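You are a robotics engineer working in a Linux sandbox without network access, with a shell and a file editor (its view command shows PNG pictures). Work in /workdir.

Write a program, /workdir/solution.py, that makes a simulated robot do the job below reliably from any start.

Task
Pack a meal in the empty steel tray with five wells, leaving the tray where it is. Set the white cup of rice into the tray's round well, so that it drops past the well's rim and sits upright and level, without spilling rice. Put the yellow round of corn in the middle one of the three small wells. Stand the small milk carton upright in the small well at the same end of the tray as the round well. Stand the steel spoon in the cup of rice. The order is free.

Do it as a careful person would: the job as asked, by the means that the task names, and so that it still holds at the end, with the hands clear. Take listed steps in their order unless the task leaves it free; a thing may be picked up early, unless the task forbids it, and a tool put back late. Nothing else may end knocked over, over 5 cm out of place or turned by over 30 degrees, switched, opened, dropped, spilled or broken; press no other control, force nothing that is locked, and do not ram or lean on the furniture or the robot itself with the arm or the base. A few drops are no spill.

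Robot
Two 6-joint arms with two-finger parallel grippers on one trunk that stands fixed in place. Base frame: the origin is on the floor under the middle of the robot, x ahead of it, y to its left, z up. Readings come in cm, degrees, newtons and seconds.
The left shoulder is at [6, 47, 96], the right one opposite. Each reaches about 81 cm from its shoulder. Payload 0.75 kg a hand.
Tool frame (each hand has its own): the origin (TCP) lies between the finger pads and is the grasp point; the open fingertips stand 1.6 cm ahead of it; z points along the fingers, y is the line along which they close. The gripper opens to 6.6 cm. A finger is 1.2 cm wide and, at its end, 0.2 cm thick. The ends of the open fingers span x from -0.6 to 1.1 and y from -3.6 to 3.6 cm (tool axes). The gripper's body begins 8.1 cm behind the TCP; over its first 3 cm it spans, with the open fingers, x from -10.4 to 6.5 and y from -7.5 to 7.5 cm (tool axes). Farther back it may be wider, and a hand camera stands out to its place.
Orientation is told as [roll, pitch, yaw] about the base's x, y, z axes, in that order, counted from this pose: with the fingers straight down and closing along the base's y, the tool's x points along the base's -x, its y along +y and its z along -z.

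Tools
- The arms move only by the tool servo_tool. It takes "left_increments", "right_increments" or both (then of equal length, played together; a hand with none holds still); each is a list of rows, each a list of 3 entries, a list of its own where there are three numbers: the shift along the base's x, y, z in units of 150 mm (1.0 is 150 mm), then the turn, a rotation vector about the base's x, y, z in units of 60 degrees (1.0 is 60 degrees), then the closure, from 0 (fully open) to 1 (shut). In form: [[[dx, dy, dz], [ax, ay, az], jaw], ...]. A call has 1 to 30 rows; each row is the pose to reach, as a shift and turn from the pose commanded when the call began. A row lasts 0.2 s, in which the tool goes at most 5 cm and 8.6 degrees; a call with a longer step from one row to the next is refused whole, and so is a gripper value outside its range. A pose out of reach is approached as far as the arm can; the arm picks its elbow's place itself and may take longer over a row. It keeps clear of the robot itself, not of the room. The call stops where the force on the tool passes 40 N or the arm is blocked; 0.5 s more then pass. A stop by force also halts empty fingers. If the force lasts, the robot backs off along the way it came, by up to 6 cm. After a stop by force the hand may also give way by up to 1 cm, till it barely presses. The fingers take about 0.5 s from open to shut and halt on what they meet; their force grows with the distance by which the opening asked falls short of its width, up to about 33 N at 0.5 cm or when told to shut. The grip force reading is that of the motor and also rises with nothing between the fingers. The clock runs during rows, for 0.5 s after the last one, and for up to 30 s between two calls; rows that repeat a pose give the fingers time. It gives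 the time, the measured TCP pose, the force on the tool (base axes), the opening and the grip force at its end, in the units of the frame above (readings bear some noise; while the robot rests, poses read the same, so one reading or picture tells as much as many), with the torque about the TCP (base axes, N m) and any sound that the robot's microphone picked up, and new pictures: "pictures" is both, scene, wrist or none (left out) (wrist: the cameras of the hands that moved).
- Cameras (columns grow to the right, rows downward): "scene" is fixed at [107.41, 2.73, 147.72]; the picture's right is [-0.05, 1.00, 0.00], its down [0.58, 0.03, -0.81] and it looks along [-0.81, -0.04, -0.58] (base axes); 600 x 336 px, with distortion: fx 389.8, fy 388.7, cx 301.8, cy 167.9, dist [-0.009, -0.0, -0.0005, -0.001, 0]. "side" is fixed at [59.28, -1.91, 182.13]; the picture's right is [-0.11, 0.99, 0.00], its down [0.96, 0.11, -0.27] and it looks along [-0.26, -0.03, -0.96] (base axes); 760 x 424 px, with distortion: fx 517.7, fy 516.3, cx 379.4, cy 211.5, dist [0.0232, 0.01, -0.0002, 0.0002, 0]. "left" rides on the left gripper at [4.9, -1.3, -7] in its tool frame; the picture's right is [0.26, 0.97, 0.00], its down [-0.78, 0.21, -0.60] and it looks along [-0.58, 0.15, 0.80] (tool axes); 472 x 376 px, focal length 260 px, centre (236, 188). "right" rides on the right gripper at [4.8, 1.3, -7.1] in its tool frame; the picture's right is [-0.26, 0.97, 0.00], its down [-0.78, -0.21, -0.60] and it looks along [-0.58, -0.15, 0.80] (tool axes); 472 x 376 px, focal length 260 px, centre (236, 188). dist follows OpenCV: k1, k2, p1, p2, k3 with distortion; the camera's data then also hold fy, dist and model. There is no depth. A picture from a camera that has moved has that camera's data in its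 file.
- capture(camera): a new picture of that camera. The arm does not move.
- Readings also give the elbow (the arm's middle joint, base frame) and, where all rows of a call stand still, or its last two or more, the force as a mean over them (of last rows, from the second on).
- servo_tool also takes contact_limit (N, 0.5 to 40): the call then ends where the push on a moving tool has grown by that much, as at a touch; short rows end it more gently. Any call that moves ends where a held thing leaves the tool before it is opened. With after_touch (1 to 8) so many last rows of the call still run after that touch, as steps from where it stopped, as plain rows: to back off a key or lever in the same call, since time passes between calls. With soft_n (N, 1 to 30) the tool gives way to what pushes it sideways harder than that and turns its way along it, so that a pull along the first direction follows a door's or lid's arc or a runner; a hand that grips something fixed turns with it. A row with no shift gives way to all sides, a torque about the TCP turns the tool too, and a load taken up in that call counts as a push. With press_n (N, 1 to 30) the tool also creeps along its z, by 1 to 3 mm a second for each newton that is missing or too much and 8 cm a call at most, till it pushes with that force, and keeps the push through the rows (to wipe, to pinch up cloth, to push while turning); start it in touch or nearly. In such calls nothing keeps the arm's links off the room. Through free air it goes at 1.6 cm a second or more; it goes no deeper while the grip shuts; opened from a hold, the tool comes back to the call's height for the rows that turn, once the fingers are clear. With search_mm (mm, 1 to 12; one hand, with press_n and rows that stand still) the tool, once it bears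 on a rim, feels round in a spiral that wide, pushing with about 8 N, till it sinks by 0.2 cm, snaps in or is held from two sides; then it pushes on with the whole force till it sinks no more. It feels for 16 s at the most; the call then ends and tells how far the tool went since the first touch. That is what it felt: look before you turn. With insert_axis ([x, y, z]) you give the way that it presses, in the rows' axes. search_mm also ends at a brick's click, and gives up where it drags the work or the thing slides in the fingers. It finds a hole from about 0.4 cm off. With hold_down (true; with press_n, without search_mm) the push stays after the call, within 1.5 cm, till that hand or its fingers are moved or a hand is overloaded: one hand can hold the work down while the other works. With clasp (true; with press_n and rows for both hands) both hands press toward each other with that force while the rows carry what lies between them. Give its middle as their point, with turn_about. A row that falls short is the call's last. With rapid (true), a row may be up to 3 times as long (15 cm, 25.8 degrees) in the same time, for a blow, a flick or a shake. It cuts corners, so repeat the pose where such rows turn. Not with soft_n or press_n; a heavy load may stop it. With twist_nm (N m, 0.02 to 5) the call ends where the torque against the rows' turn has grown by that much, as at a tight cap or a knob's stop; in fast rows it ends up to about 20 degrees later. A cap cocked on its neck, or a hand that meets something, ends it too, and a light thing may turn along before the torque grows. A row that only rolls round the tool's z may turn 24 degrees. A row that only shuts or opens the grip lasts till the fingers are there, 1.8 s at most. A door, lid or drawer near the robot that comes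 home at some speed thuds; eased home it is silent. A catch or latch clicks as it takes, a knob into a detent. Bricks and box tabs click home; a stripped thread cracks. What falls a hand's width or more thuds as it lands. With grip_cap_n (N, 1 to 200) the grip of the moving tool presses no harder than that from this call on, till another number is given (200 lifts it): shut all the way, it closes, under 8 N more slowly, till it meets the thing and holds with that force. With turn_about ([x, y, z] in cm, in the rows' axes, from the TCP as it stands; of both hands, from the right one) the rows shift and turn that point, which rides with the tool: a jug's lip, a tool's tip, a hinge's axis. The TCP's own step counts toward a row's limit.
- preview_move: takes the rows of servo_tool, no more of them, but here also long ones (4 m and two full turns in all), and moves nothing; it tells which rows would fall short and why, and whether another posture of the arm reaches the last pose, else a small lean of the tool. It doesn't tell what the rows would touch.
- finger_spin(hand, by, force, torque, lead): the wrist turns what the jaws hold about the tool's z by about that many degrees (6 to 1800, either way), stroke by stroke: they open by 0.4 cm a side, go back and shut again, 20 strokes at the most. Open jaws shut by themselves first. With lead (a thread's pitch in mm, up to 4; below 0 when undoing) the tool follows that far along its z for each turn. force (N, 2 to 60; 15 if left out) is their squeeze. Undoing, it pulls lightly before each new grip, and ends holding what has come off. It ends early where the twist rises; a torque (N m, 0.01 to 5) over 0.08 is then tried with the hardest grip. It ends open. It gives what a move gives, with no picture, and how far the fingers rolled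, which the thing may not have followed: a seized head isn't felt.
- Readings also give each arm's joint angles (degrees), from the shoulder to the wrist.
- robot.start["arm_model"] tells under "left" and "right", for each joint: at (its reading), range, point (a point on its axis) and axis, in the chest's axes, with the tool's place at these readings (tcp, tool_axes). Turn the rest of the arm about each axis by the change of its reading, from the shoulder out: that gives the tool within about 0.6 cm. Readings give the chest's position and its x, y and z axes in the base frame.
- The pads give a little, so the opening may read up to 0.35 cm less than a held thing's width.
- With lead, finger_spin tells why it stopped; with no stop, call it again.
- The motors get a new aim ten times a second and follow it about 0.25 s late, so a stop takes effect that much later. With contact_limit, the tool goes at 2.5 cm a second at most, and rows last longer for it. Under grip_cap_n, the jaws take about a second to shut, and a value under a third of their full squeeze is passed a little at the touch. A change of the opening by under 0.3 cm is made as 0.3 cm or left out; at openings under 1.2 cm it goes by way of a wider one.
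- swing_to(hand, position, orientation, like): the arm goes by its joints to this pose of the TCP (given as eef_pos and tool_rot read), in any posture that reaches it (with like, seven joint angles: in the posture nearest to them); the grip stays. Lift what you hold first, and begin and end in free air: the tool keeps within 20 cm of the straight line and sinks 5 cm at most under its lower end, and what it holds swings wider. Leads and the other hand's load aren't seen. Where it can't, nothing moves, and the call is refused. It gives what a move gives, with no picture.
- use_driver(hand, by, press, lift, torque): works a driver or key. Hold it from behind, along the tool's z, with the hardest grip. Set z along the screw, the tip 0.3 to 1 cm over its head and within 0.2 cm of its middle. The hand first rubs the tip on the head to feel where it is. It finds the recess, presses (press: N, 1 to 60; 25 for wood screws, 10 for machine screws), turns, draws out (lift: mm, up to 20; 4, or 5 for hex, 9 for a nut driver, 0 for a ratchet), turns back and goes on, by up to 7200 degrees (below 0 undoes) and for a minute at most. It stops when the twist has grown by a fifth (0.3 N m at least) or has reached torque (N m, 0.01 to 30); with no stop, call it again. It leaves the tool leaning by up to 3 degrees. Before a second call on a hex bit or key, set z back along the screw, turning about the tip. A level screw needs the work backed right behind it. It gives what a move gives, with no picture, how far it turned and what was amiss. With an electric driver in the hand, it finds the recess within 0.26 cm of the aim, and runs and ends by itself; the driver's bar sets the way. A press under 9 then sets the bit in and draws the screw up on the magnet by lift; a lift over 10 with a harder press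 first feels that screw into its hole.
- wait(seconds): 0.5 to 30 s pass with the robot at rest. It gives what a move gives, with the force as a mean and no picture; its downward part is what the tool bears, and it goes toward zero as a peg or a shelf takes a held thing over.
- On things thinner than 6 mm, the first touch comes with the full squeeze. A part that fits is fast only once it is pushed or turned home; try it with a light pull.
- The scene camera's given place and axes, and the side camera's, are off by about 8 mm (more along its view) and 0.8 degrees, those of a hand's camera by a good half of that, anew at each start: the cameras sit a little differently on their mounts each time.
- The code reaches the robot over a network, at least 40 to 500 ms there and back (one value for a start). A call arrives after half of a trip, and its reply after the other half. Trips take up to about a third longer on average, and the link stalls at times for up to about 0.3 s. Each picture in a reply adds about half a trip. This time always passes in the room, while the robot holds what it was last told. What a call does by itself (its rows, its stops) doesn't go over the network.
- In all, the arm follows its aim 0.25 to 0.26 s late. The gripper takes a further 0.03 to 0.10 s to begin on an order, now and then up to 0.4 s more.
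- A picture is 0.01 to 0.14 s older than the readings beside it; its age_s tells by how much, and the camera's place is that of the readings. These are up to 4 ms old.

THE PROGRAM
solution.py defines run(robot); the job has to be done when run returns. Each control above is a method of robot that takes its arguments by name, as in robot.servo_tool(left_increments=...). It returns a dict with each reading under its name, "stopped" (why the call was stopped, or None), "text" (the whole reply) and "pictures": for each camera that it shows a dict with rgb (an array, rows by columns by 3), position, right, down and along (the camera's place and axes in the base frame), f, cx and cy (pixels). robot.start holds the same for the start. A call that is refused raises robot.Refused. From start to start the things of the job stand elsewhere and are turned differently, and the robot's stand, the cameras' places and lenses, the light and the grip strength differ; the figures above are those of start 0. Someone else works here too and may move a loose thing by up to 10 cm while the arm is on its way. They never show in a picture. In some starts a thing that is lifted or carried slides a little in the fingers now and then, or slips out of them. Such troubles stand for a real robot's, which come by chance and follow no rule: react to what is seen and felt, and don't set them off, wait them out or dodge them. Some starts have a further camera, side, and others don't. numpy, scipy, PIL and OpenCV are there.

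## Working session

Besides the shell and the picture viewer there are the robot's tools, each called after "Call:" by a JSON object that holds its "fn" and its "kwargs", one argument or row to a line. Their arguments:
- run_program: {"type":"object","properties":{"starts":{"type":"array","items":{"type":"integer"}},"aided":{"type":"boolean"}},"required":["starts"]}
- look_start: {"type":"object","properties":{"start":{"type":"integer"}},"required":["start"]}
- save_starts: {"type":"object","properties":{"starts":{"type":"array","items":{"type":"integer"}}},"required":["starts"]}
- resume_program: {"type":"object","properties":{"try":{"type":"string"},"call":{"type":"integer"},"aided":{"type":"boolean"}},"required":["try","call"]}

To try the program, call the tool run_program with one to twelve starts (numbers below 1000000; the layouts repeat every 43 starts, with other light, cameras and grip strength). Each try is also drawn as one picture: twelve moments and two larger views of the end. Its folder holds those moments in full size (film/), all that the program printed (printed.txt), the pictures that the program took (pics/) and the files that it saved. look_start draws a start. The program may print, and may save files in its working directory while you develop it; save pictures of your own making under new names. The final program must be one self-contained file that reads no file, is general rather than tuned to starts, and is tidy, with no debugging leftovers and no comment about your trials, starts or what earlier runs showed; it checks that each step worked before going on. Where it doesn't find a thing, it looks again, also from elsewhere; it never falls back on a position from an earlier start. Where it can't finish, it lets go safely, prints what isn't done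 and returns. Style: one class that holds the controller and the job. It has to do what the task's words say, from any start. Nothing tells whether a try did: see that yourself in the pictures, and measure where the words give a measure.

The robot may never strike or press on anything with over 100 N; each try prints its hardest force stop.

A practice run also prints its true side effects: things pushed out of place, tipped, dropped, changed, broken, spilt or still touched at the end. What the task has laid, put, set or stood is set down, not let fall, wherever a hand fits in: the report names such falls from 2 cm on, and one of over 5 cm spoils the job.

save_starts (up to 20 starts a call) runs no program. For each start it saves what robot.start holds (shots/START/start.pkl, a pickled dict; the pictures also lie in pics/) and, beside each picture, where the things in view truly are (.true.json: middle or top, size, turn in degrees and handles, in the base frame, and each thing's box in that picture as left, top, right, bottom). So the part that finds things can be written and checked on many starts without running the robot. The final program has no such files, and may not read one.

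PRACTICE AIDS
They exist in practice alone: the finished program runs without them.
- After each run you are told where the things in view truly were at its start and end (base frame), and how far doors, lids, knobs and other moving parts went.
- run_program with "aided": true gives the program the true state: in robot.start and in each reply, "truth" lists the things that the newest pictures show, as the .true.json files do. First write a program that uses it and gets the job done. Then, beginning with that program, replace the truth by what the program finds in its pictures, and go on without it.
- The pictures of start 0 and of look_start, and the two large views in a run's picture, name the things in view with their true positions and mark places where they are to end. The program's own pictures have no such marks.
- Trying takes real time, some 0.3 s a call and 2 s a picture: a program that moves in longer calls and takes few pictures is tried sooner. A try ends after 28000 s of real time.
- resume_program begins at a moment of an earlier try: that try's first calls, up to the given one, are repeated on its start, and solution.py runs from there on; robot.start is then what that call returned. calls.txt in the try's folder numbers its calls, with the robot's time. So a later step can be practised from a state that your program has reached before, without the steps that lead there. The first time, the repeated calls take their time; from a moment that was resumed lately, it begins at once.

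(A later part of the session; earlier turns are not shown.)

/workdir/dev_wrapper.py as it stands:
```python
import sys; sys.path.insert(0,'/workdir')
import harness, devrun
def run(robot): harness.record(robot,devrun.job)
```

Call:
{"fn": "run_program", "kwargs": {
  "starts": [191,192,193,195,198,201,203,215]
}}

```text
start 191: the program ran to its end; ended at 346 s after 170 calls; force stops 0; side effects: none; picture: runs/034_start191/film.png
truly, at the start (base frame, cm): rice measuring cup middle [34.4, -17.9, 88.5], turned -164.0 degrees; left meal tray round well top [53.7, 15.3, 85.3], turned 173.0 degrees; corn round middle [37.8, 31.8, 86.8], turned -87.0 degrees; left meal tray middle small well top [62.6, 5.5, 85.3], turned 173.0 degrees; small plain milk carton middle [31.8, 14.1, 89.7], turned 104.0 degrees; left meal tray corner well top [63.7, 14.8, 85.3], turned 173.0 degrees; tasting spoon middle [32.2, -2.9, 85.2], turned 98.0 degrees; counter cloth middle [39.4, 41.8, 85.1], its own corners [[49.5, 35.9, 85.1], [49.4, 36.1, 85.3], [29.4, 36.4, 85.2], [29.5, 36.1, 85.1]], 52% lying open; steel meal tray middle [57.2, 6.2, 87.3], turned 173.0 degrees
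truly, at the end (base frame, cm): rice measuring cup middle [53.9, 15.4, 88.9], turned -176.0 degrees; left meal tray round well top [53.7, 15.3, 85.3], turned 173.0 degrees; corn round middle [62.6, 5.6, 87.1], turned -59.0 degrees; left meal tray middle small well top [62.5, 5.6, 85.3], turned 173.0 degrees; small plain milk carton middle [64.2, 14.3, 90.1], turned 82.0 degrees; left meal tray corner well top [63.7, 14.8, 85.3], turned 173.0 degrees; tasting spoon middle [53.5, 11.5, 93.1], turned 79.0 degrees; counter cloth middle [39.4, 41.8, 85.1], its own corners [[49.5, 35.9, 85.1], [49.4, 36.1, 85.3], [29.4, 36.4, 85.2], [29.5, 36.1, 85.1]], 52% lying open; cup sealer switch middle [48.7, -49.5, 89.0], turned to 0.0 degrees (shut 0.0, open 90.0); cup sealer lever middle [65.2, -35.0, 110.3], turned to -0.0 degrees (shut 0.0, open 63.0); label printer start button middle [58.3, 50.0, 93.2], slid to -0.0 (shut 0.0, open 0.5)
truly, parts that move: label printer start button slides from 0 (shut) to 5 (open) mm: -0 at the start, -0 to -0 on the way, -0 at the end; cup sealer switch turns from 0 (shut) to 90 (open) degrees: 0 at the start, 0 to 0 on the way, 0 at the end; cup sealer lever turns from 0 (shut) to 63 (open) degrees: -0 at the start, -0 to -0 on the way, -0 at the end; packing counter third column first drawer slides from 0 (shut) to 432 (open) mm: 0 at the start, 0 to 0 on the way, 0 at the end; sealing film roll turns from 0 (shut) to 360 (open) degrees: 0 at the start, 0 to 0 on the way, 0 at the end
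The meal is packed.

start 192: the program ran to its end; ended at 433 s after 208 calls; force stops 1, the hardest at 40 N; side effects: none; picture: runs/034_start192/film.png
truly, at the start (base frame, cm): rice measuring cup middle [40.2, -20.6, 88.5], turned -80.0 degrees; left meal tray round well top [63.9, 4.1, 85.3], turned 70.0 degrees; corn round middle [41.8, 29.0, 86.8], turned 130.0 degrees; left meal tray middle small well top [52.3, -2.2, 85.3], turned 70.0 degrees; small plain milk carton middle [31.3, 21.1, 89.7], turned -105.0 degrees; left meal tray corner well top [61.0, -5.5, 85.3], turned 70.0 degrees; tasting spoon middle [31.7, 4.6, 85.2], turned 90.0 degrees; steel meal tray middle [54.2, 2.8, 87.3], turned 70.0 degrees; counter cloth middle [39.3, 41.9, 85.1], its own corners [[49.5, 35.9, 85.1], [49.4, 36.1, 85.3], [29.4, 36.4, 85.2], [29.4, 36.1, 85.1]], 52% lying open
truly, at the end (base frame, cm): rice measuring cup middle [63.9, 4.2, 88.9], turned -67.0 degrees; left meal tray round well top [63.8, 4.2, 85.3], turned 70.0 degrees; corn round middle [52.3, -2.4, 87.1], turned 142.0 degrees; left meal tray middle small well top [52.3, -2.2, 85.3], turned 70.0 degrees; small plain milk carton middle [61.1, -5.4, 90.1], turned -110.0 degrees; left meal tray corner well top [61.0, -5.4, 85.3], turned 70.0 degrees; tasting spoon middle [60.1, 3.9, 93.0], turned 10.0 degrees; counter cloth middle [39.3, 41.9, 85.1], its own corners [[49.5, 35.9, 85.1], [49.4, 36.1, 85.3], [29.4, 36.4, 85.2], [29.4, 36.1, 85.1]], 52% lying open; cup sealer switch middle [48.7, -49.5, 89.0], turned to 0.0 degrees (shut 0.0, open 90.0); cup sealer lever middle [65.2, -35.0, 110.3], turned to -0.0 degrees (shut 0.0, open 63.0)
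truly, parts that move: cup sealer switch turns from 0 (shut) to 90 (open) degrees: 0 at the start, 0 to 0 on the way, 0 at the end; cup sealer lever turns from 0 (shut) to 63 (open) degrees: -0 at the start, -0 to -0 on the way, -0 at the end; label printer start button slides from 0 (shut) to 5 (open) mm: -0 at the start, -0 to -0 on the way, -0 at the end; packing counter third column first drawer slides from 0 (shut) to 432 (open) mm: 0 at the start, 0 to 0 on the way, 0 at the end; sealing film roll turns from 0 (shut) to 360 (open) degrees: 0 at the start, 0 to 0 on the way, 0 at the end
The meal is packed.

start 193: the program ran to its end; ended at 360 s after 178 calls; force stops 1, the hardest at 40 N; side effects: none; picture: runs/034_start193/film.png
truly, at the start (base frame, cm): rice measuring cup middle [38.3, -30.9, 88.5], turned 78.0 degrees; left meal tray round well top [57.4, -2.6, 85.3], turned 13.0 degrees; corn round middle [36.9, 27.4, 86.8], turned -134.0 degrees; left meal tray middle small well top [45.7, 3.6, 85.3], turned 13.0 degrees; small plain milk carton middle [31.4, 16.8, 89.7], turned -10.0 degrees; left meal tray corner well top [47.8, -5.5, 85.3], turned 13.0 degrees; tasting spoon middle [31.4, 3.5, 85.2], turned -92.0 degrees; steel meal tray middle [51.0, 4.8, 87.3], turned 13.0 degrees; counter cloth middle [39.4, 36.8, 85.1], its own corners [[49.5, 30.9, 85.1], [49.4, 31.1, 85.3], [29.4, 31.4, 85.2], [29.5, 31.1, 85.1]], 52% lying open; cup sealer lever middle [65.2, -40.0, 110.3], turned to -0.0 degrees (shut 0.0, open 63.0)
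truly, at the end (base frame, cm): rice measuring cup middle [57.3, -2.7, 88.9], turned 116.0 degrees; left meal tray round well top [57.3, -2.6, 85.3], turned 13.0 degrees; corn round middle [45.8, 3.8, 87.1], turned -126.0 degrees; left meal tray middle small well top [45.7, 3.6, 85.3], turned 13.0 degrees; small plain milk carton middle [47.9, -5.5, 90.1], turned 13.0 degrees; left meal tray corner well top [47.7, -5.5, 85.3], turned 13.0 degrees; tasting spoon middle [57.0, 1.3, 93.4], turned -98.0 degrees; counter cloth middle [39.4, 36.8, 85.1], its own corners [[49.5, 30.9, 85.1], [49.4, 31.1, 85.3], [29.4, 31.4, 85.2], [29.5, 31.1, 85.1]], 52% lying open; label printer start button middle [58.3, 45.0, 93.2], slid to -0.0 (shut 0.0, open 0.5); cup sealer lever middle [65.2, -40.0, 110.3], turned to -0.0 degrees (shut 0.0, open 63.0); cup sealer switch middle [48.7, -54.5, 89.0], turned to 0.0 degrees (shut 0.0, open 90.0); steel meal tray middle [50.9, 4.8, 87.3], turned 13.0 degrees
truly, parts that move: cup sealer lever turns from 0 (shut) to 63 (open) degrees: -0 at the start, -0 to -0 on the way, -0 at the end; label printer start button slides from 0 (shut) to 5 (open) mm: -0 at the start, -0 to -0 on the way, -0 at the end; cup sealer switch turns from 0 (shut) to 90 (open) degrees: 0 at the start, 0 to 0 on the way, 0 at the end; packing counter third column first drawer slides from 0 (shut) to 432 (open) mm: 0 at the start, 0 to 0 on the way, 0 at the end; sealing film roll turns from 0 (shut) to 360 (open) degrees: 0 at the start, 0 to 0 on the way, 0 at the end
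The meal is packed.

start 195: the program ran to its end; ended at 320 s after 169 calls; force stops 0; side effects: none; picture: runs/034_start195/film.png
truly, at the start (base frame, cm): rice measuring cup middle [57.4, -24.5, 88.5], turned 81.0 degrees; left meal tray round well top [46.4, -9.6, 85.3], turned -90.0 degrees; corn round middle [43.7, 21.4, 86.8], turned -40.0 degrees; left meal tray middle small well top [55.0, 0.4, 85.3], turned -90.0 degrees; small plain milk carton middle [34.8, -0.5, 89.7], turned 116.0 degrees; left meal tray corner well top [45.7, 0.4, 85.3], turned -90.0 degrees; tasting spoon middle [31.6, -18.6, 85.2], turned 86.0 degrees; counter cloth middle [39.4, 31.9, 85.1], its own corners [[49.5, 25.9, 85.1], [49.4, 26.1, 85.3], [29.4, 26.4, 85.2], [29.4, 26.1, 85.1]], 52% lying open; steel meal tray middle [55.0, -5.0, 87.3], turned -90.0 degrees; cup sealer lever middle [65.2, -45.0, 110.3], turned to -0.0 degrees (shut 0.0, open 63.0)
truly, at the end (base frame, cm): rice measuring cup middle [46.4, -9.7, 88.9], turned 82.0 degrees; left meal tray round well top [46.2, -9.7, 85.3], turned -89.0 degrees; corn round middle [54.8, 0.5, 87.1], turned -11.0 degrees; left meal tray middle small well top [54.6, 0.4, 85.3], turned -89.0 degrees; small plain milk carton middle [45.3, 0.5, 90.1], turned 91.0 degrees; left meal tray corner well top [45.3, 0.3, 85.3], turned -89.0 degrees; tasting spoon middle [50.4, -11.7, 92.8], turned 146.0 degrees; counter cloth middle [39.4, 31.9, 85.1], its own corners [[49.5, 25.9, 85.1], [49.4, 26.1, 85.3], [29.4, 26.4, 85.2], [29.4, 26.1, 85.1]], 52% lying open; label printer start button middle [58.3, 40.0, 93.2], slid to -0.0 (shut 0.0, open 0.5); cup sealer lever middle [65.2, -45.0, 110.3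], turned to -0.0 degrees (shut 0.0, open 63.0); cup sealer switch middle [48.7, -59.5, 89.0], turned to 0.0 degrees (shut 0.0, open 90.0)
truly, parts that move: cup sealer lever turns from 0 (shut) to 63 (open) degrees: -0 at the start, -0 to -0 on the way, -0 at the end; cup sealer switch turns from 0 (shut) to 90 (open) degrees: 0 at the start, 0 to 0 on the way, 0 at the end; label printer start button slides from 0 (shut) to 5 (open) mm: -0 at the start, -0 to -0 on the way, -0 at the end; packing counter third column first drawer slides from 0 (shut) to 432 (open) mm: 0 at the start, 0 to 0 on the way, 0 at the end; sealing film roll turns from 0 (shut) to 360 (open) degrees: 0 at the start, 0 to 0 on the way, 0 at the end
The meal is packed.

start 198: the program ran to its end; ended at 319 s after 170 calls; force stops 0; side effects: none; picture: runs/034_start198/film.png
truly, at the start (base frame, cm): rice measuring cup middle [46.1, -24.9, 88.5], turned 95.0 degrees; left meal tray round well top [50.8, -9.3, 85.3], turned -91.0 degrees; corn round middle [45.3, 21.2, 86.8], turned -168.0 degrees; left meal tray middle small well top [59.6, 0.5, 85.3], turned -91.0 degrees; small plain milk carton middle [36.8, 7.8, 89.7], turned -21.0 degrees; left meal tray corner well top [50.3, 0.7, 85.3], turned -91.0 degrees; tasting spoon middle [33.1, -5.6, 85.2], turned 76.0 degrees; counter cloth middle [39.4, 36.8, 85.1], its own corners [[49.5, 30.9, 85.1], [49.4, 31.1, 85.3], [29.4, 31.4, 85.2], [29.5, 31.1, 85.1]], 52% lying open; steel meal tray middle [59.5, -4.9, 87.3], turned -91.0 degrees; cup sealer lever middle [65.2, -40.0, 110.3], turned to -0.0 degrees (shut 0.0, open 63.0)
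truly, at the end (base frame, cm): rice measuring cup middle [51.0, -8.8, 88.9], turned 90.0 degrees; left meal tray round well top [50.6, -8.8, 85.3], turned -91.0 degrees; corn round middle [59.6, 0.9, 87.1], turned -130.0 degrees; left meal tray middle small well top [59.5, 1.0, 85.3], turned -91.0 degrees; small plain milk carton middle [50.2, 1.3, 90.1], turned -2.0 degrees; left meal tray corner well top [50.2, 1.2, 85.3], turned -91.0 degrees; tasting spoon middle [47.4, -7.1, 93.1], turned -22.0 degrees; counter cloth middle [39.4, 36.8, 85.1], its own corners [[49.5, 30.9, 85.1], [49.4, 31.1, 85.3], [29.4, 31.4, 85.2], [29.5, 31.1, 85.1]], 52% lying open; cup sealer switch middle [48.7, -54.5, 89.0], turned to 0.0 degrees (shut 0.0, open 90.0); cup sealer lever middle [65.2, -40.0, 110.3], turned to -0.0 degrees (shut 0.0, open 63.0); label printer start button middle [58.3, 45.0, 93.2], slid to -0.0 (shut 0.0, open 0.5)
truly, parts that move: cup sealer lever turns from 0 (shut) to 63 (open) degrees: -0 at the start, -0 to -0 on the way, -0 at the end; cup sealer switch turns from 0 (shut) to 90 (open) degrees: 0 at the start, 0 to 0 on the way, 0 at the end; label printer start button slides from 0 (shut) to 5 (open) mm: -0 at the start, -0 to -0 on the way, -0 at the end; packing counter third column first drawer slides from 0 (shut) to 432 (open) mm: 0 at the start, 0 to 0 on the way, 0 at the end; sealing film roll turns from 0 (shut) to 360 (open) degrees: 0 at the start, 0 to 0 on the way, 0 at the end
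The meal is packed.

start 201: the program ran to its end; ended at 409 s after 204 calls; force stops 0; side effects: none; picture: runs/034_start201/film.png
truly, at the start (base frame, cm): rice measuring cup middle [38.7, -20.1, 88.5], turned -175.0 degrees; left meal tray round well top [52.9, 16.7, 85.3], turned -179.0 degrees; corn round middle [49.7, 29.8, 86.8], turned -82.0 degrees; left meal tray middle small well top [63.0, 8.3, 85.3], turned -179.0 degrees; small plain milk carton middle [39.0, 21.2, 89.7], turned 90.0 degrees; left meal tray corner well top [62.8, 17.6, 85.3], turned -179.0 degrees; tasting spoon middle [32.3, 0.6, 85.2], turned -76.0 degrees; counter cloth middle [39.4, 41.8, 85.1], its own corners [[49.5, 35.9, 85.1], [49.4, 36.1, 85.3], [29.4, 36.4, 85.2], [29.5, 36.1, 85.1]], 52% lying open; steel meal tray middle [57.6, 8.2, 87.3], turned -179.0 degrees; label printer start button middle [58.3, 50.0, 93.2], slid to -0.0 (shut 0.0, open 0.5)
truly, at the end (base frame, cm): rice measuring cup middle [52.9, 16.3, 88.9], turned 100.0 degrees; left meal tray round well top [52.9, 16.7, 85.3], turned -179.0 degrees; corn round middle [62.9, 8.5, 87.1], turned -56.0 degrees; left meal tray middle small well top [63.0, 8.3, 85.3], turned -179.0 degrees; small plain milk carton middle [63.3, 17.6, 90.1], turned 91.0 degrees; left meal tray corner well top [62.9, 17.6, 85.3], turned -179.0 degrees; tasting spoon middle [56.3, 19.0, 92.6], turned -138.0 degrees; counter cloth middle [39.4, 41.8, 85.1], its own corners [[49.5, 35.9, 85.1], [49.4, 36.1, 85.3], [29.4, 36.4, 85.2], [29.5, 36.1, 85.1]], 52% lying open; cup sealer switch middle [48.7, -49.5, 89.0], turned to 0.0 degrees (shut 0.0, open 90.0); cup sealer lever middle [65.2,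 -35.0, 110.3], turned to -0.0 degrees (shut 0.0, open 63.0); label printer start button middle [58.3, 50.0, 93.2], slid to -0.0 (shut 0.0, open 0.5)
truly, parts that move: label printer start button slides from 0 (shut) to 5 (open) mm: -0 at the start, -0 to -0 on the way, -0 at the end; cup sealer switch turns from 0 (shut) to 90 (open) degrees: 0 at the start, 0 to 0 on the way, 0 at the end; cup sealer lever turns from 0 (shut) to 63 (open) degrees: -0 at the start, -0 to -0 on the way, -0 at the end; packing counter third column first drawer slides from 0 (shut) to 432 (open) mm: 0 at the start, 0 to 0 on the way, 0 at the end; sealing film roll turns from 0 (shut) to 360 (open) degrees: 0 at the start, 0 to 0 on the way, 0 at the end; packing counter third column second drawer slides from 0 (shut) to 432 (open) mm: 0 at the start, 0 to 0 on the way, 0 at the end
The meal is packed.

start 203: the program ran to its end; ended at 347 s after 177 calls; force stops 0; side effects: none; picture: runs/034_start203/film.png
truly, at the start (base frame, cm): rice measuring cup middle [50.9, -28.9, 88.5], turned 145.0 degrees; left meal tray round well top [45.0, -3.5, 85.3], turned -107.0 degrees; corn round middle [40.8, 19.8, 86.8], turned 131.0 degrees; left meal tray middle small well top [56.2, 3.6, 85.3], turned -107.0 degrees; small plain milk carton middle [32.2, 13.0, 89.7], turned 106.0 degrees; left meal tray corner well top [47.3, 6.3, 85.3], turned -107.0 degrees; tasting spoon middle [33.2, -3.5, 85.2], turned -94.0 degrees; steel meal tray middle [54.6, -1.6, 87.3], turned -107.0 degrees; counter cloth middle [39.4, 31.8, 85.1], its own corners [[49.5, 25.9, 85.1], [49.4, 26.1, 85.3], [29.4, 26.4, 85.2], [29.5, 26.1, 85.1]], 52% lying open
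truly, at the end (base frame, cm): rice measuring cup middle [45.6, -3.2, 88.9], turned 157.0 degrees; left meal tray round well top [45.3, -3.1, 85.3], turned -107.0 degrees; corn round middle [56.7, 3.9, 87.1], turned 153.0 degrees; left meal tray middle small well top [56.5, 3.8, 85.3], turned -107.0 degrees; small plain milk carton middle [48.0, 6.4, 90.1], turned 73.0 degrees; left meal tray corner well top [47.7, 6.6, 85.3], turned -107.0 degrees; tasting spoon middle [41.6, -3.3, 93.0], turned 1.0 degrees; counter cloth middle [39.4, 31.8, 85.1], its own corners [[49.5, 25.9, 85.1], [49.4, 26.1, 85.3], [29.4, 26.4, 85.2], [29.5, 26.1, 85.1]], 52% lying open; label printer start button middle [58.3, 40.0, 93.2], slid to -0.0 (shut 0.0, open 0.5); cup sealer lever middle [65.2, -45.0, 110.3], turned to -0.0 degrees (shut 0.0, open 63.0); cup sealer switch middle [48.7, -59.5, 89.0], turned to 0.0 degrees (shut 0.0, open 90.0)
truly, parts that move: cup sealer lever turns from 0 (shut) to 63 (open) degrees: -0 at the start, -0 to -0 on the way, -0 at the end; cup sealer switch turns from 0 (shut) to 90 (open) degrees: 0 at the start, 0 to 0 on the way, 0 at the end; label printer start button slides from 0 (shut) to 5 (open) mm: -0 at the start, -0 to -0 on the way, -0 at the end; packing counter third column first drawer slides from 0 (shut) to 432 (open) mm: 0 at the start, 0 to 0 on the way, 0 at the end; sealing film roll turns from 0 (shut) to 360 (open) degrees: 0 at the start, 0 to 0 on the way, 0 at the end
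The meal is packed.

start 215: the program ran to its end; ended at 384 s after 191 calls; force stops 0; side effects: none; picture: runs/034_start215/film.png
truly, at the start (base frame, cm): rice measuring cup middle [43.6, -23.5, 88.5], turned -164.0 degrees; left meal tray round well top [50.5, -4.6, 85.3], turned -90.0 degrees; corn round middle [56.6, 24.4, 86.8], turned 75.0 degrees; left meal tray middle small well top [59.1, 5.4, 85.3], turned -90.0 degrees; small plain milk carton middle [35.4, 11.8, 89.7], turned 94.0 degrees; left meal tray corner well top [49.8, 5.4, 85.3], turned -90.0 degrees; tasting spoon middle [32.8, -7.6, 85.2], turned -113.0 degrees; counter cloth middle [39.4, 31.8, 85.1], its own corners [[49.5, 25.9, 85.1], [49.4, 26.1, 85.3], [29.4, 26.4, 85.2], [29.5, 26.1, 85.1]], 52% lying open; steel meal tray middle [59.1, 0.0, 87.3], turned -90.0 degrees; label printer start button middle [58.3, 40.0, 93.2], slid to -0.0 (shut 0.0, open 0.5)
truly, at the end (base frame, cm): rice measuring cup middle [50.5, -4.3, 88.9], turned -162.0 degrees; left meal tray round well top [50.6, -4.5, 85.3], turned -90.0 degrees; corn round middle [59.1, 5.4, 87.1], turned -30.0 degrees; left meal tray middle small well top [59.2, 5.5, 85.3], turned -90.0 degrees; small plain milk carton middle [50.1, 5.5, 90.1], turned 90.0 degrees; left meal tray corner well top [49.9, 5.5, 85.3], turned -90.0 degrees; tasting spoon middle [46.5, -4.5, 93.2], turned 4.0 degrees; counter cloth middle [39.4, 31.8, 85.1], its own corners [[49.5, 25.9, 85.1], [49.4, 26.1, 85.3], [29.4, 26.4, 85.2], [29.5, 26.1, 85.1]], 52% lying open; label printer start button middle [58.3, 40.0, 93.2], slid to -0.0 (shut 0.0, open 0.5); cup sealer lever middle [65.2, -45.0, 110.3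], turned to -0.0 degrees (shut 0.0, open 63.0)
truly, parts that move: label printer start button slides from 0 (shut) to 5 (open) mm: -0 at the start, -0 to -0 on the way, -0 at the end; cup sealer lever turns from 0 (shut) to 63 (open) degrees: -0 at the start, -0 to -0 on the way, -0 at the end; cup sealer switch turns from 0 (shut) to 90 (open) degrees: 0 at the start, 0 to 0 on the way, 0 at the end; packing counter third column first drawer slides from 0 (shut) to 432 (open) mm: 0 at the start, 0 to 0 on the way, 0 at the end; sealing film roll turns from 0 (shut) to 360 (open) degrees: 0 at the start, 0 to 0 on the way, 0 at the end
Setback: the left arm stopped in row 8 (left hand): the held thing left the tool.
The meal is packed.
```

```bash
cd /workdir; for r in 192 193 215; do echo == $r; ls runs/034_start$r; grep -n -i "stop\|force" runs/034_start$r/calls.txt | cut -c1-400 | head; done; head -5 runs/034_start192/calls.txt | cut -c1-300
```

```text
== 192
calls.txt
film
film.png
pics
printed.txt
solution.py
== 193
calls.txt
film
film.png
pics
printed.txt
solution.py
== 215
calls.txt
film
film.png
pics
printed.txt
solution.py
1 1.3 s servo_tool
2 4.3 s servo_tool
3 5.6 s servo_tool
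4 8.5 s servo_tool
5 8.7 s capture
```

```bash
cd /workdir; cp dev_wrapper.py solution.py
```

```text
(no output)
```

Call:
{"fn": "run_program", "kwargs": {
  "starts": [192,193]
}}

```text
start 192: the program ran to its end; ended at 503 s after 243 calls; force stops 5, the hardest at 40 N; side effects: none; picture: runs/035_start192/film.png
truly, at the start (base frame, cm): rice measuring cup middle [40.2, -20.6, 88.5], turned -80.0 degrees; left meal tray round well top [63.9, 4.1, 85.3], turned 70.0 degrees; corn round middle [41.8, 29.0, 86.8], turned 130.0 degrees; left meal tray middle small well top [52.3, -2.2, 85.3], turned 70.0 degrees; small plain milk carton middle [31.3, 21.1, 89.7], turned -105.0 degrees; left meal tray corner well top [61.0, -5.5, 85.3], turned 70.0 degrees; tasting spoon middle [31.7, 4.6, 85.2], turned 90.0 degrees; steel meal tray middle [54.2, 2.8, 87.3], turned 70.0 degrees; counter cloth middle [39.3, 41.9, 85.1], its own corners [[49.5, 35.9, 85.1], [49.4, 36.1, 85.3], [29.4, 36.4, 85.2], [29.4, 36.1, 85.1]], 52% lying open
truly, at the end (base frame, cm): rice measuring cup middle [64.0, 4.6, 88.9], turned -68.0 degrees; left meal tray round well top [63.9, 4.2, 85.3], turned 70.0 degrees; corn round middle [52.2, -2.4, 87.1], turned 144.0 degrees; left meal tray middle small well top [52.3, -2.2, 85.3], turned 70.0 degrees; small plain milk carton middle [61.3, -5.4, 90.1], turned -111.0 degrees; left meal tray corner well top [61.0, -5.4, 85.3], turned 70.0 degrees; tasting spoon middle [60.2, 4.2, 92.9], turned 16.0 degrees; counter cloth middle [39.3, 41.9, 85.1], its own corners [[49.5, 35.9, 85.1], [49.4, 36.1, 85.3], [29.4, 36.4, 85.2], [29.4, 36.1, 85.1]], 52% lying open; cup sealer switch middle [48.7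, -49.5, 89.0], turned to 0.0 degrees (shut 0.0, open 90.0); cup sealer lever middle [65.2, -35.0, 110.3], turned to -0.0 degrees (shut 0.0, open 63.0); label printer start button middle [58.3, 50.0, 93.2], slid to -0.0 (shut 0.0, open 0.5)
truly, parts that move: cup sealer switch turns from 0 (shut) to 90 (open) degrees: 0 at the start, 0 to 0 on the way, 0 at the end; cup sealer lever turns from 0 (shut) to 63 (open) degrees: -0 at the start, -0 to -0 on the way, -0 at the end; label printer start button slides from 0 (shut) to 5 (open) mm: -0 at the start, -0 to -0 on the way, -0 at the end; packing counter third column first drawer slides from 0 (shut) to 432 (open) mm: 0 at the start, 0 to 0 on the way, 0 at the end; sealing film roll turns from 0 (shut) to 360 (open) degrees: 0 at the start, 0 to 0 on the way, 0 at the end

start 193: the program ran to its end; ended at 338 s after 173 calls; force stops 0; side effects: none; picture: runs/035_start193/film.png
truly, at the start (base frame, cm): rice measuring cup middle [38.3, -30.9, 88.5], turned 78.0 degrees; left meal tray round well top [57.4, -2.6, 85.3], turned 13.0 degrees; corn round middle [36.9, 27.4, 86.8], turned -134.0 degrees; left meal tray middle small well top [45.7, 3.6, 85.3], turned 13.0 degrees; small plain milk carton middle [31.4, 16.8, 89.7], turned -10.0 degrees; left meal tray corner well top [47.8, -5.5, 85.3], turned 13.0 degrees; tasting spoon middle [31.4, 3.5, 85.2], turned -92.0 degrees; steel meal tray middle [51.0, 4.8, 87.3], turned 13.0 degrees; counter cloth middle [39.4, 36.8, 85.1], its own corners [[49.5, 30.9, 85.1], [49.4, 31.1, 85.3], [29.4, 31.4, 85.2], [29.5, 31.1, 85.1]], 52% lying open; cup sealer lever middle [65.2, -40.0, 110.3], turned to -0.0 degrees (shut 0.0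, open 63.0)
truly, at the end (base frame, cm): rice measuring cup middle [57.8, -2.5, 88.9], turned 122.0 degrees; left meal tray round well top [57.4, -2.6, 85.3], turned 13.0 degrees; corn round middle [45.8, 3.9, 87.1], turned -136.0 degrees; left meal tray middle small well top [45.8, 3.6, 85.3], turned 13.0 degrees; small plain milk carton middle [47.9, -5.5, 90.1], turned 18.0 degrees; left meal tray corner well top [47.8, -5.4, 85.3], turned 13.0 degrees; tasting spoon middle [57.1, 1.4, 93.4], turned -89.0 degrees; counter cloth middle [39.4, 36.8, 85.1], its own corners [[49.5, 30.9, 85.1], [49.4, 31.1, 85.3], [29.4, 31.4, 85.2], [29.5, 31.1, 85.1]], 52% lying open; label printer start button middle [58.3, 45.0, 93.2], slid to -0.0 (shut 0.0, open 0.5); cup sealer lever middle [65.2, -40.0, 110.3], turned to -0.0 degrees (shut 0.0, open 63.0); steel meal tray middle [51.0, 4.8, 87.3], turned 13.0 degrees
truly, parts that move: cup sealer lever turns from 0 (shut) to 63 (open) degrees: -0 at the start, -0 to -0 on the way, -0 at the end; label printer start button slides from 0 (shut) to 5 (open) mm: -0 at the start, -0 to -0 on the way, -0 at the end; cup sealer switch turns from 0 (shut) to 90 (open) degrees: 0 at the start, 0 to 0 on the way, 0 at the end; packing counter third column first drawer slides from 0 (shut) to 432 (open) mm: 0 at the start, 0 to 0 on the way, 0 at the end; sealing film roll turns from 0 (shut) to 360 (open) degrees: 0 at the start, 0 to 0 on the way, 0 at the end
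```

```bash
cd /workdir; cp final_solution.py solution.py; grep -n "stop\|Setback\|plan " runs/035_start192/out.txt | cut -c1-240; python rep.py runs/035* 2>&1 | cut -c1-260 | head -40; cat calls.py
```

```text
5:[29 t66] plan corn left m0.99 pick[41.34 29.92 88.51] t40 put[52.03 -1.41 89.96] t40 e1.2 
15:[50 t114] put plan corn left m0.75 pick[51.8  -1.44 95.99] t39 put[51.98 -1.71 89.75] t41 e1.2 
18:[64 t133] plan cup right m0.60 pick[ 40.42 -24.99  91.39] t0 put[ 40.33 -15.5   91.35] t0 e0 RELAY
28:[83 t175] put plan cup right m1.00 pick[ 40.17 -15.97  99.12] t9 put[ 40.27 -15.7   91.39] t8 e0 RELAY
32:[98 t200] plan cup left m0.60 pick[41.69 -6.64 91.67] t40 put[64.44  8.98 91.76] t40 e0 
42:[120 t253] put plan cup left m1.00 pick[64.47  8.92 97.85] t43 put[64.4   8.97 91.98] t44 e0 
46:[135 t277] plan carton right m0.89 pick[30.94 20.33 92.4 ] t55 put[60.91 -6.09 92.66] t55 e0 
55:[153 t316] stop right stopped in row 8 (right hand): the force on the tool passed its limit at 40 N (the reading [ 65.1  49.5  46.5  10.3  36.8 163.6]
56:[155 t320] stop right stopped in row 9 (right hand): the force on the tool passed its limit at 40 N (the reading [ 60.7  44.7  40.5  13.5  46.8 160.6]
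57:[156 t322] stop right stopped in row 5 (right hand): the force on the tool passed its limit at 40 N (the reading [ 59.   44.   43.3  15.4  46.3 158.1]
58:[157 t323] stop right stopped in row 7 (right hand): the force on the tool passed its limit at 40 N (the reading [ 57.9  43.   44.7  16.4  46.  156.7]
59:Setback: the right arm stopped in row 7 (right hand): the force on the tool passed its limit at 40 N (the readings are from after the stop).
60:[159 t327] stop right stopped in row 7 (right hand): the force on the tool passed its limit at 40 N (the reading [ 52.2  43.1  44.6  20.4  48.5 150.4]
62:[163 t331] put plan carton right m1.00 pick[60.92 -5.67 99.16] t54 put[60.97 -6.04 92.75] t55 e0 
67:[180 t358] plan spoon right m1.00 pick[31.65 -1.05 86.39] t30 put[57.81  2.35 98.26] t80 e0.0 
74:[194 t390] stop right stopped in row 10 (right hand): the held thing left the tool; the commanded pose is now th [ 56.7  22.8  89.   19.6  46.  134.1]
75:Setback: the right arm stopped in row 10 (right hand): the held thing left the tool.
77:[204 t409] plan spoon right m1.00 pick[32.64 -3.39 86.3 ] t30 put[57.81  2.35 98.26] t80 e0.0 
87:[226 t466] put plan spoon right m1.00 pick[ 57.49   3.47 106.5 ] t80 put[56.71  3.4  97.13] t79 e0.0 
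== 035_start192  minlik 0.44 The meal is packed. cpu 91 t 502.7
   [153 t316] stop right stopped in row 8 (right hand): the force on the tool passed its limit at 40 N (the reading [ 65.1  49.5  46.5  10.3  36.8 163.6]
   [155 t320] stop right stopped in row 9 (right hand): the force on the tool passed its limit at 40 N (the reading [ 60.7  44.7  40.5  13.5  46.8 160.6]
   [156 t322] stop right stopped in row 5 (right hand): the force on the tool passed its limit at 40 N (the reading [ 59.   44.   43.3  15.4  46.3 158.1]
   [157 t323] stop right stopped in row 7 (right hand): the force on the tool passed its limit at 40 N (the reading [ 57.9  43.   44.7  16.4  46.  156.7]
   Setback: the right arm stopped in row 7 (right hand): the force on the tool passed its limit at 40 N (the readings are from after the stop).
   [159 t327] stop right stopped in row 7 (right hand): the force on the tool passed its limit at 40 N (the reading [ 52.2  43.1  44.6  20.4  48.5 150.4]
   [194 t390] stop right stopped in row 10 (right hand): the held thing left the tool; the commanded pose is now th [ 56.7  22.8  89.   19.6  46.  134.1]
   Setback: the right arm stopped in row 10 (right hand): the held thing left the tool.
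== 035_start193  minlik 0.47 The meal is packed. cpu 51 t 338.3
import sys,pickle,numpy as np
np.set_printoptions(precision=2,suppress=True,linewidth=200)
log=pickle.load(open(sys.argv[1]+'/log.pkl','rb')); a,b=int(sys.argv[2]),int(sys.argv[3])
for k in range(a,min(b+1,len(log))):
    n,kw,r=log[k]
    if n=='capture':
        tr={t['name'][:8]:(t.get('centre'),t.get('yaw'),t.get('tilt')) for t in r.get('truth') or [] if len(sys.argv)>4 and sys.argv[4] in t['name'] and 'centre' in t}
        print(k,'capture',kw['camera'],tr); continue
    hs=[h for h in('left','right') if f'{h}_increments' in kw]
    for h in hs:
        rows=kw[f'{h}_increments']; e=rows[-1]
        print(k,h[0],len(rows),'cmd',np.array(e[0])*15,np.array(e[1])*60,round(e[2],2),'->',np.array(r[h+'_eef_pos']),np.array(r[h+'_tool_rot']),'F',np.array(r[h+'_force']),'w',r[h+'_grip_width'],r[h+'_grasp_force'],r['stopped'] or '',{k:v for k,v in r.items() if 'sound' in k} or '')
```

```bash
cd /workdir; python calls.py runs/035_start192 148 164 | cut -c1-260; sed -n 50,63p runs/035_start192/out.txt | cut -c1-220; ls runs/035_start192/film
```

```text
148 r 3 cmd [0. 0. 0.] [0. 0. 0.] 1.0 -> [29.71 21.68 92.37] [   3.    56.  -102.1] F [ 1.4 -0.8  4.8] w 3.02 8.9  
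149 r 9 cmd [0. 0. 9.] [-0.  0. -0.] 1.0 -> [29.79 21.81 97.32] [   2.5   52.9 -102.6] F [ -2.3  -4.8 -10.7] w 3.02 8.4  
150 capture scene {}
151 capture side {}
152 capture right {}
153 r 9 cmd [ 6.01 -4.27 -4.65] [-5.19  1.03 -1.16] 1.0 -> [33.97 18.5  94.41] [   2.6   47.8 -102.9] F [-10.  -21.6  -3.8] w 3.02 8.6 stopped in row 8 (right hand): the force on the tool passed its limit at 40 N (the readings are from after the stop); the com
154 r 5 cmd [ 1.97 -0.65  2.76] [ 4.42 -1.03  0.24] 1.0 -> [35.86 18.12 94.97] [   2.1   50.4 -102.9] F [16.8 33.2 -0.9] w 3.02 8.5  
155 r 25 cmd [ 24.58 -22.77   2.16] [ 0.42 -0.59 -7.18] 1.0 -> [ 37.27  15.76 102.64] [   1.8   49.4 -104. ] F [-16.9 -30.2  -9.2] w 3.02 8.9 stopped in row 9 (right hand): the force on the tool passed its limit at 40 N (the readings are from after the stop); 
156 r 23 cmd [ 23.23 -20.68  -3.96] [ 3.05 -1.95 -6.41] 1.0 -> [ 38.48  14.6  101.6 ] [   1.3   48.4 -104.4] F [-16.4 -25.6  -9.5] w 3.02 9.1 stopped in row 5 (right hand): the force on the tool passed its limit at 40 N (the readings are from after the stop); 
157 r 24 cmd [ 22.02 -19.52  -2.92] [ 3.91 -2.57 -6.38] 1.0 -> [ 39.36  13.75 101.87] [   1.3   48.5 -104.7] F [-15.9 -25.1  -8. ] w 3.02 8.7 stopped in row 7 (right hand): the force on the tool passed its limit at 40 N (the readings are from after the stop); 
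158 r 2 cmd [0. 0. 1.] [ 0. -0.  0.] 1.0 -> [ 39.36  13.9  103.27] [   1.7   48.9 -104.3] F [-19.1 -29.9 -10.8] w 3.02 8.8  
159 r 21 cmd [ 21.14 -18.67  -4.19] [ 3.81 -2.55 -6.08] 1.0 -> [ 43.91  10.41 101.6 ] [   1.5   47.5 -105. ] F [ -7.8 -10.5  -2.8] w 3.02 8.5 stopped in row 7 (right hand): the force on the tool passed its limit at 40 N (the readings are from after the stop); 
160 r 19 cmd [ 16.59 -15.33  -2.92] [ 4.79 -2.74 -5.62] 1.0 -> [60.34 -4.68 98.39] [   1.9   52.7 -110.4] F [18.7  9.9  3.2] w 3.02 9.2  
161 capture scene {}
162 capture side {}
163 capture right {}
164 r 2 cmd [ 0.06 -0.38  0.59] [ 0.32 -0.18 -0.24] 1.0 -> [60.47 -5.05 98.13] [   2.    52.5 -110.3] F [25.1 13.7  0.8] w 3.02 8.1  
[144 t298] believe carton [31.5  21.52 89.8 ] y75 t0 0.66
[147 t304] at grip carton [-0.01  0.08  0.05 -0.1  -0.25  0.07]
[148 t308] shut carton 3.02 8.90
[152 t310] load carton [31.09 21.57 94.94] y76 t3 0.42 [ 0.18 -0.26 -0.09  1.15  0.43  0.07] 3.02
[152 t310] inward carton [ 6 -4  0] -0.07 5.93 4.03
[153 t316] stop right stopped in row 8 (right hand): the force on the tool passed its limit at 40 N (the reading [ 65.1  49.5  46.5  10.3  36.8 163.6]
[155 t320] stop right stopped in row 9 (right hand): the force on the tool passed its limit at 40 N (the reading [ 60.7  44.7  40.5  13.5  46.8 160.6]
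[156 t322] stop right stopped in row 5 (right hand): the force on the tool passed its limit at 40 N (the reading [ 59.   44.   43.3  15.4  46.3 158.1]
[157 t323] stop right stopped in row 7 (right hand): the force on the tool passed its limit at 40 N (the reading [ 57.9  43.   44.7  16.4  46.  156.7]
Setback: the right arm stopped in row 7 (right hand): the force on the tool passed its limit at 40 N (the readings are from after the stop).
[159 t327] stop right stopped in row 7 (right hand): the force on the tool passed its limit at 40 N (the reading [ 52.2  43.1  44.6  20.4  48.5 150.4]
[163 t331] load carton [60.97 -4.99 96.46] y70 t0 0.51 [-0.21 -0.03  0.18 -0.65 -0.2  -0.69] 3.02
[163 t331] put plan carton right m1.00 pick[60.92 -5.67 99.16] t54 put[60.97 -6.04 92.75] t55 e0 
[173 t349] at put carton [ 0.18  0.08 -0.02  0.82 -0.62 -0.16] 7.40
00_0s.png
01_27s.png
02_88s.png
03_108s.png
04_152s.png
05_176s.png
06_246s.png
07_277s.png
08_350s.png
09_402s.png
10_493s.png
11_503s.png
```

```bash
cd /workdir; cmp solution.py final_solution.py && cmp solution.py runs/034_start191/solution.py && echo same; wc -l solution.py
```

```text
same
1634 solution.py
```

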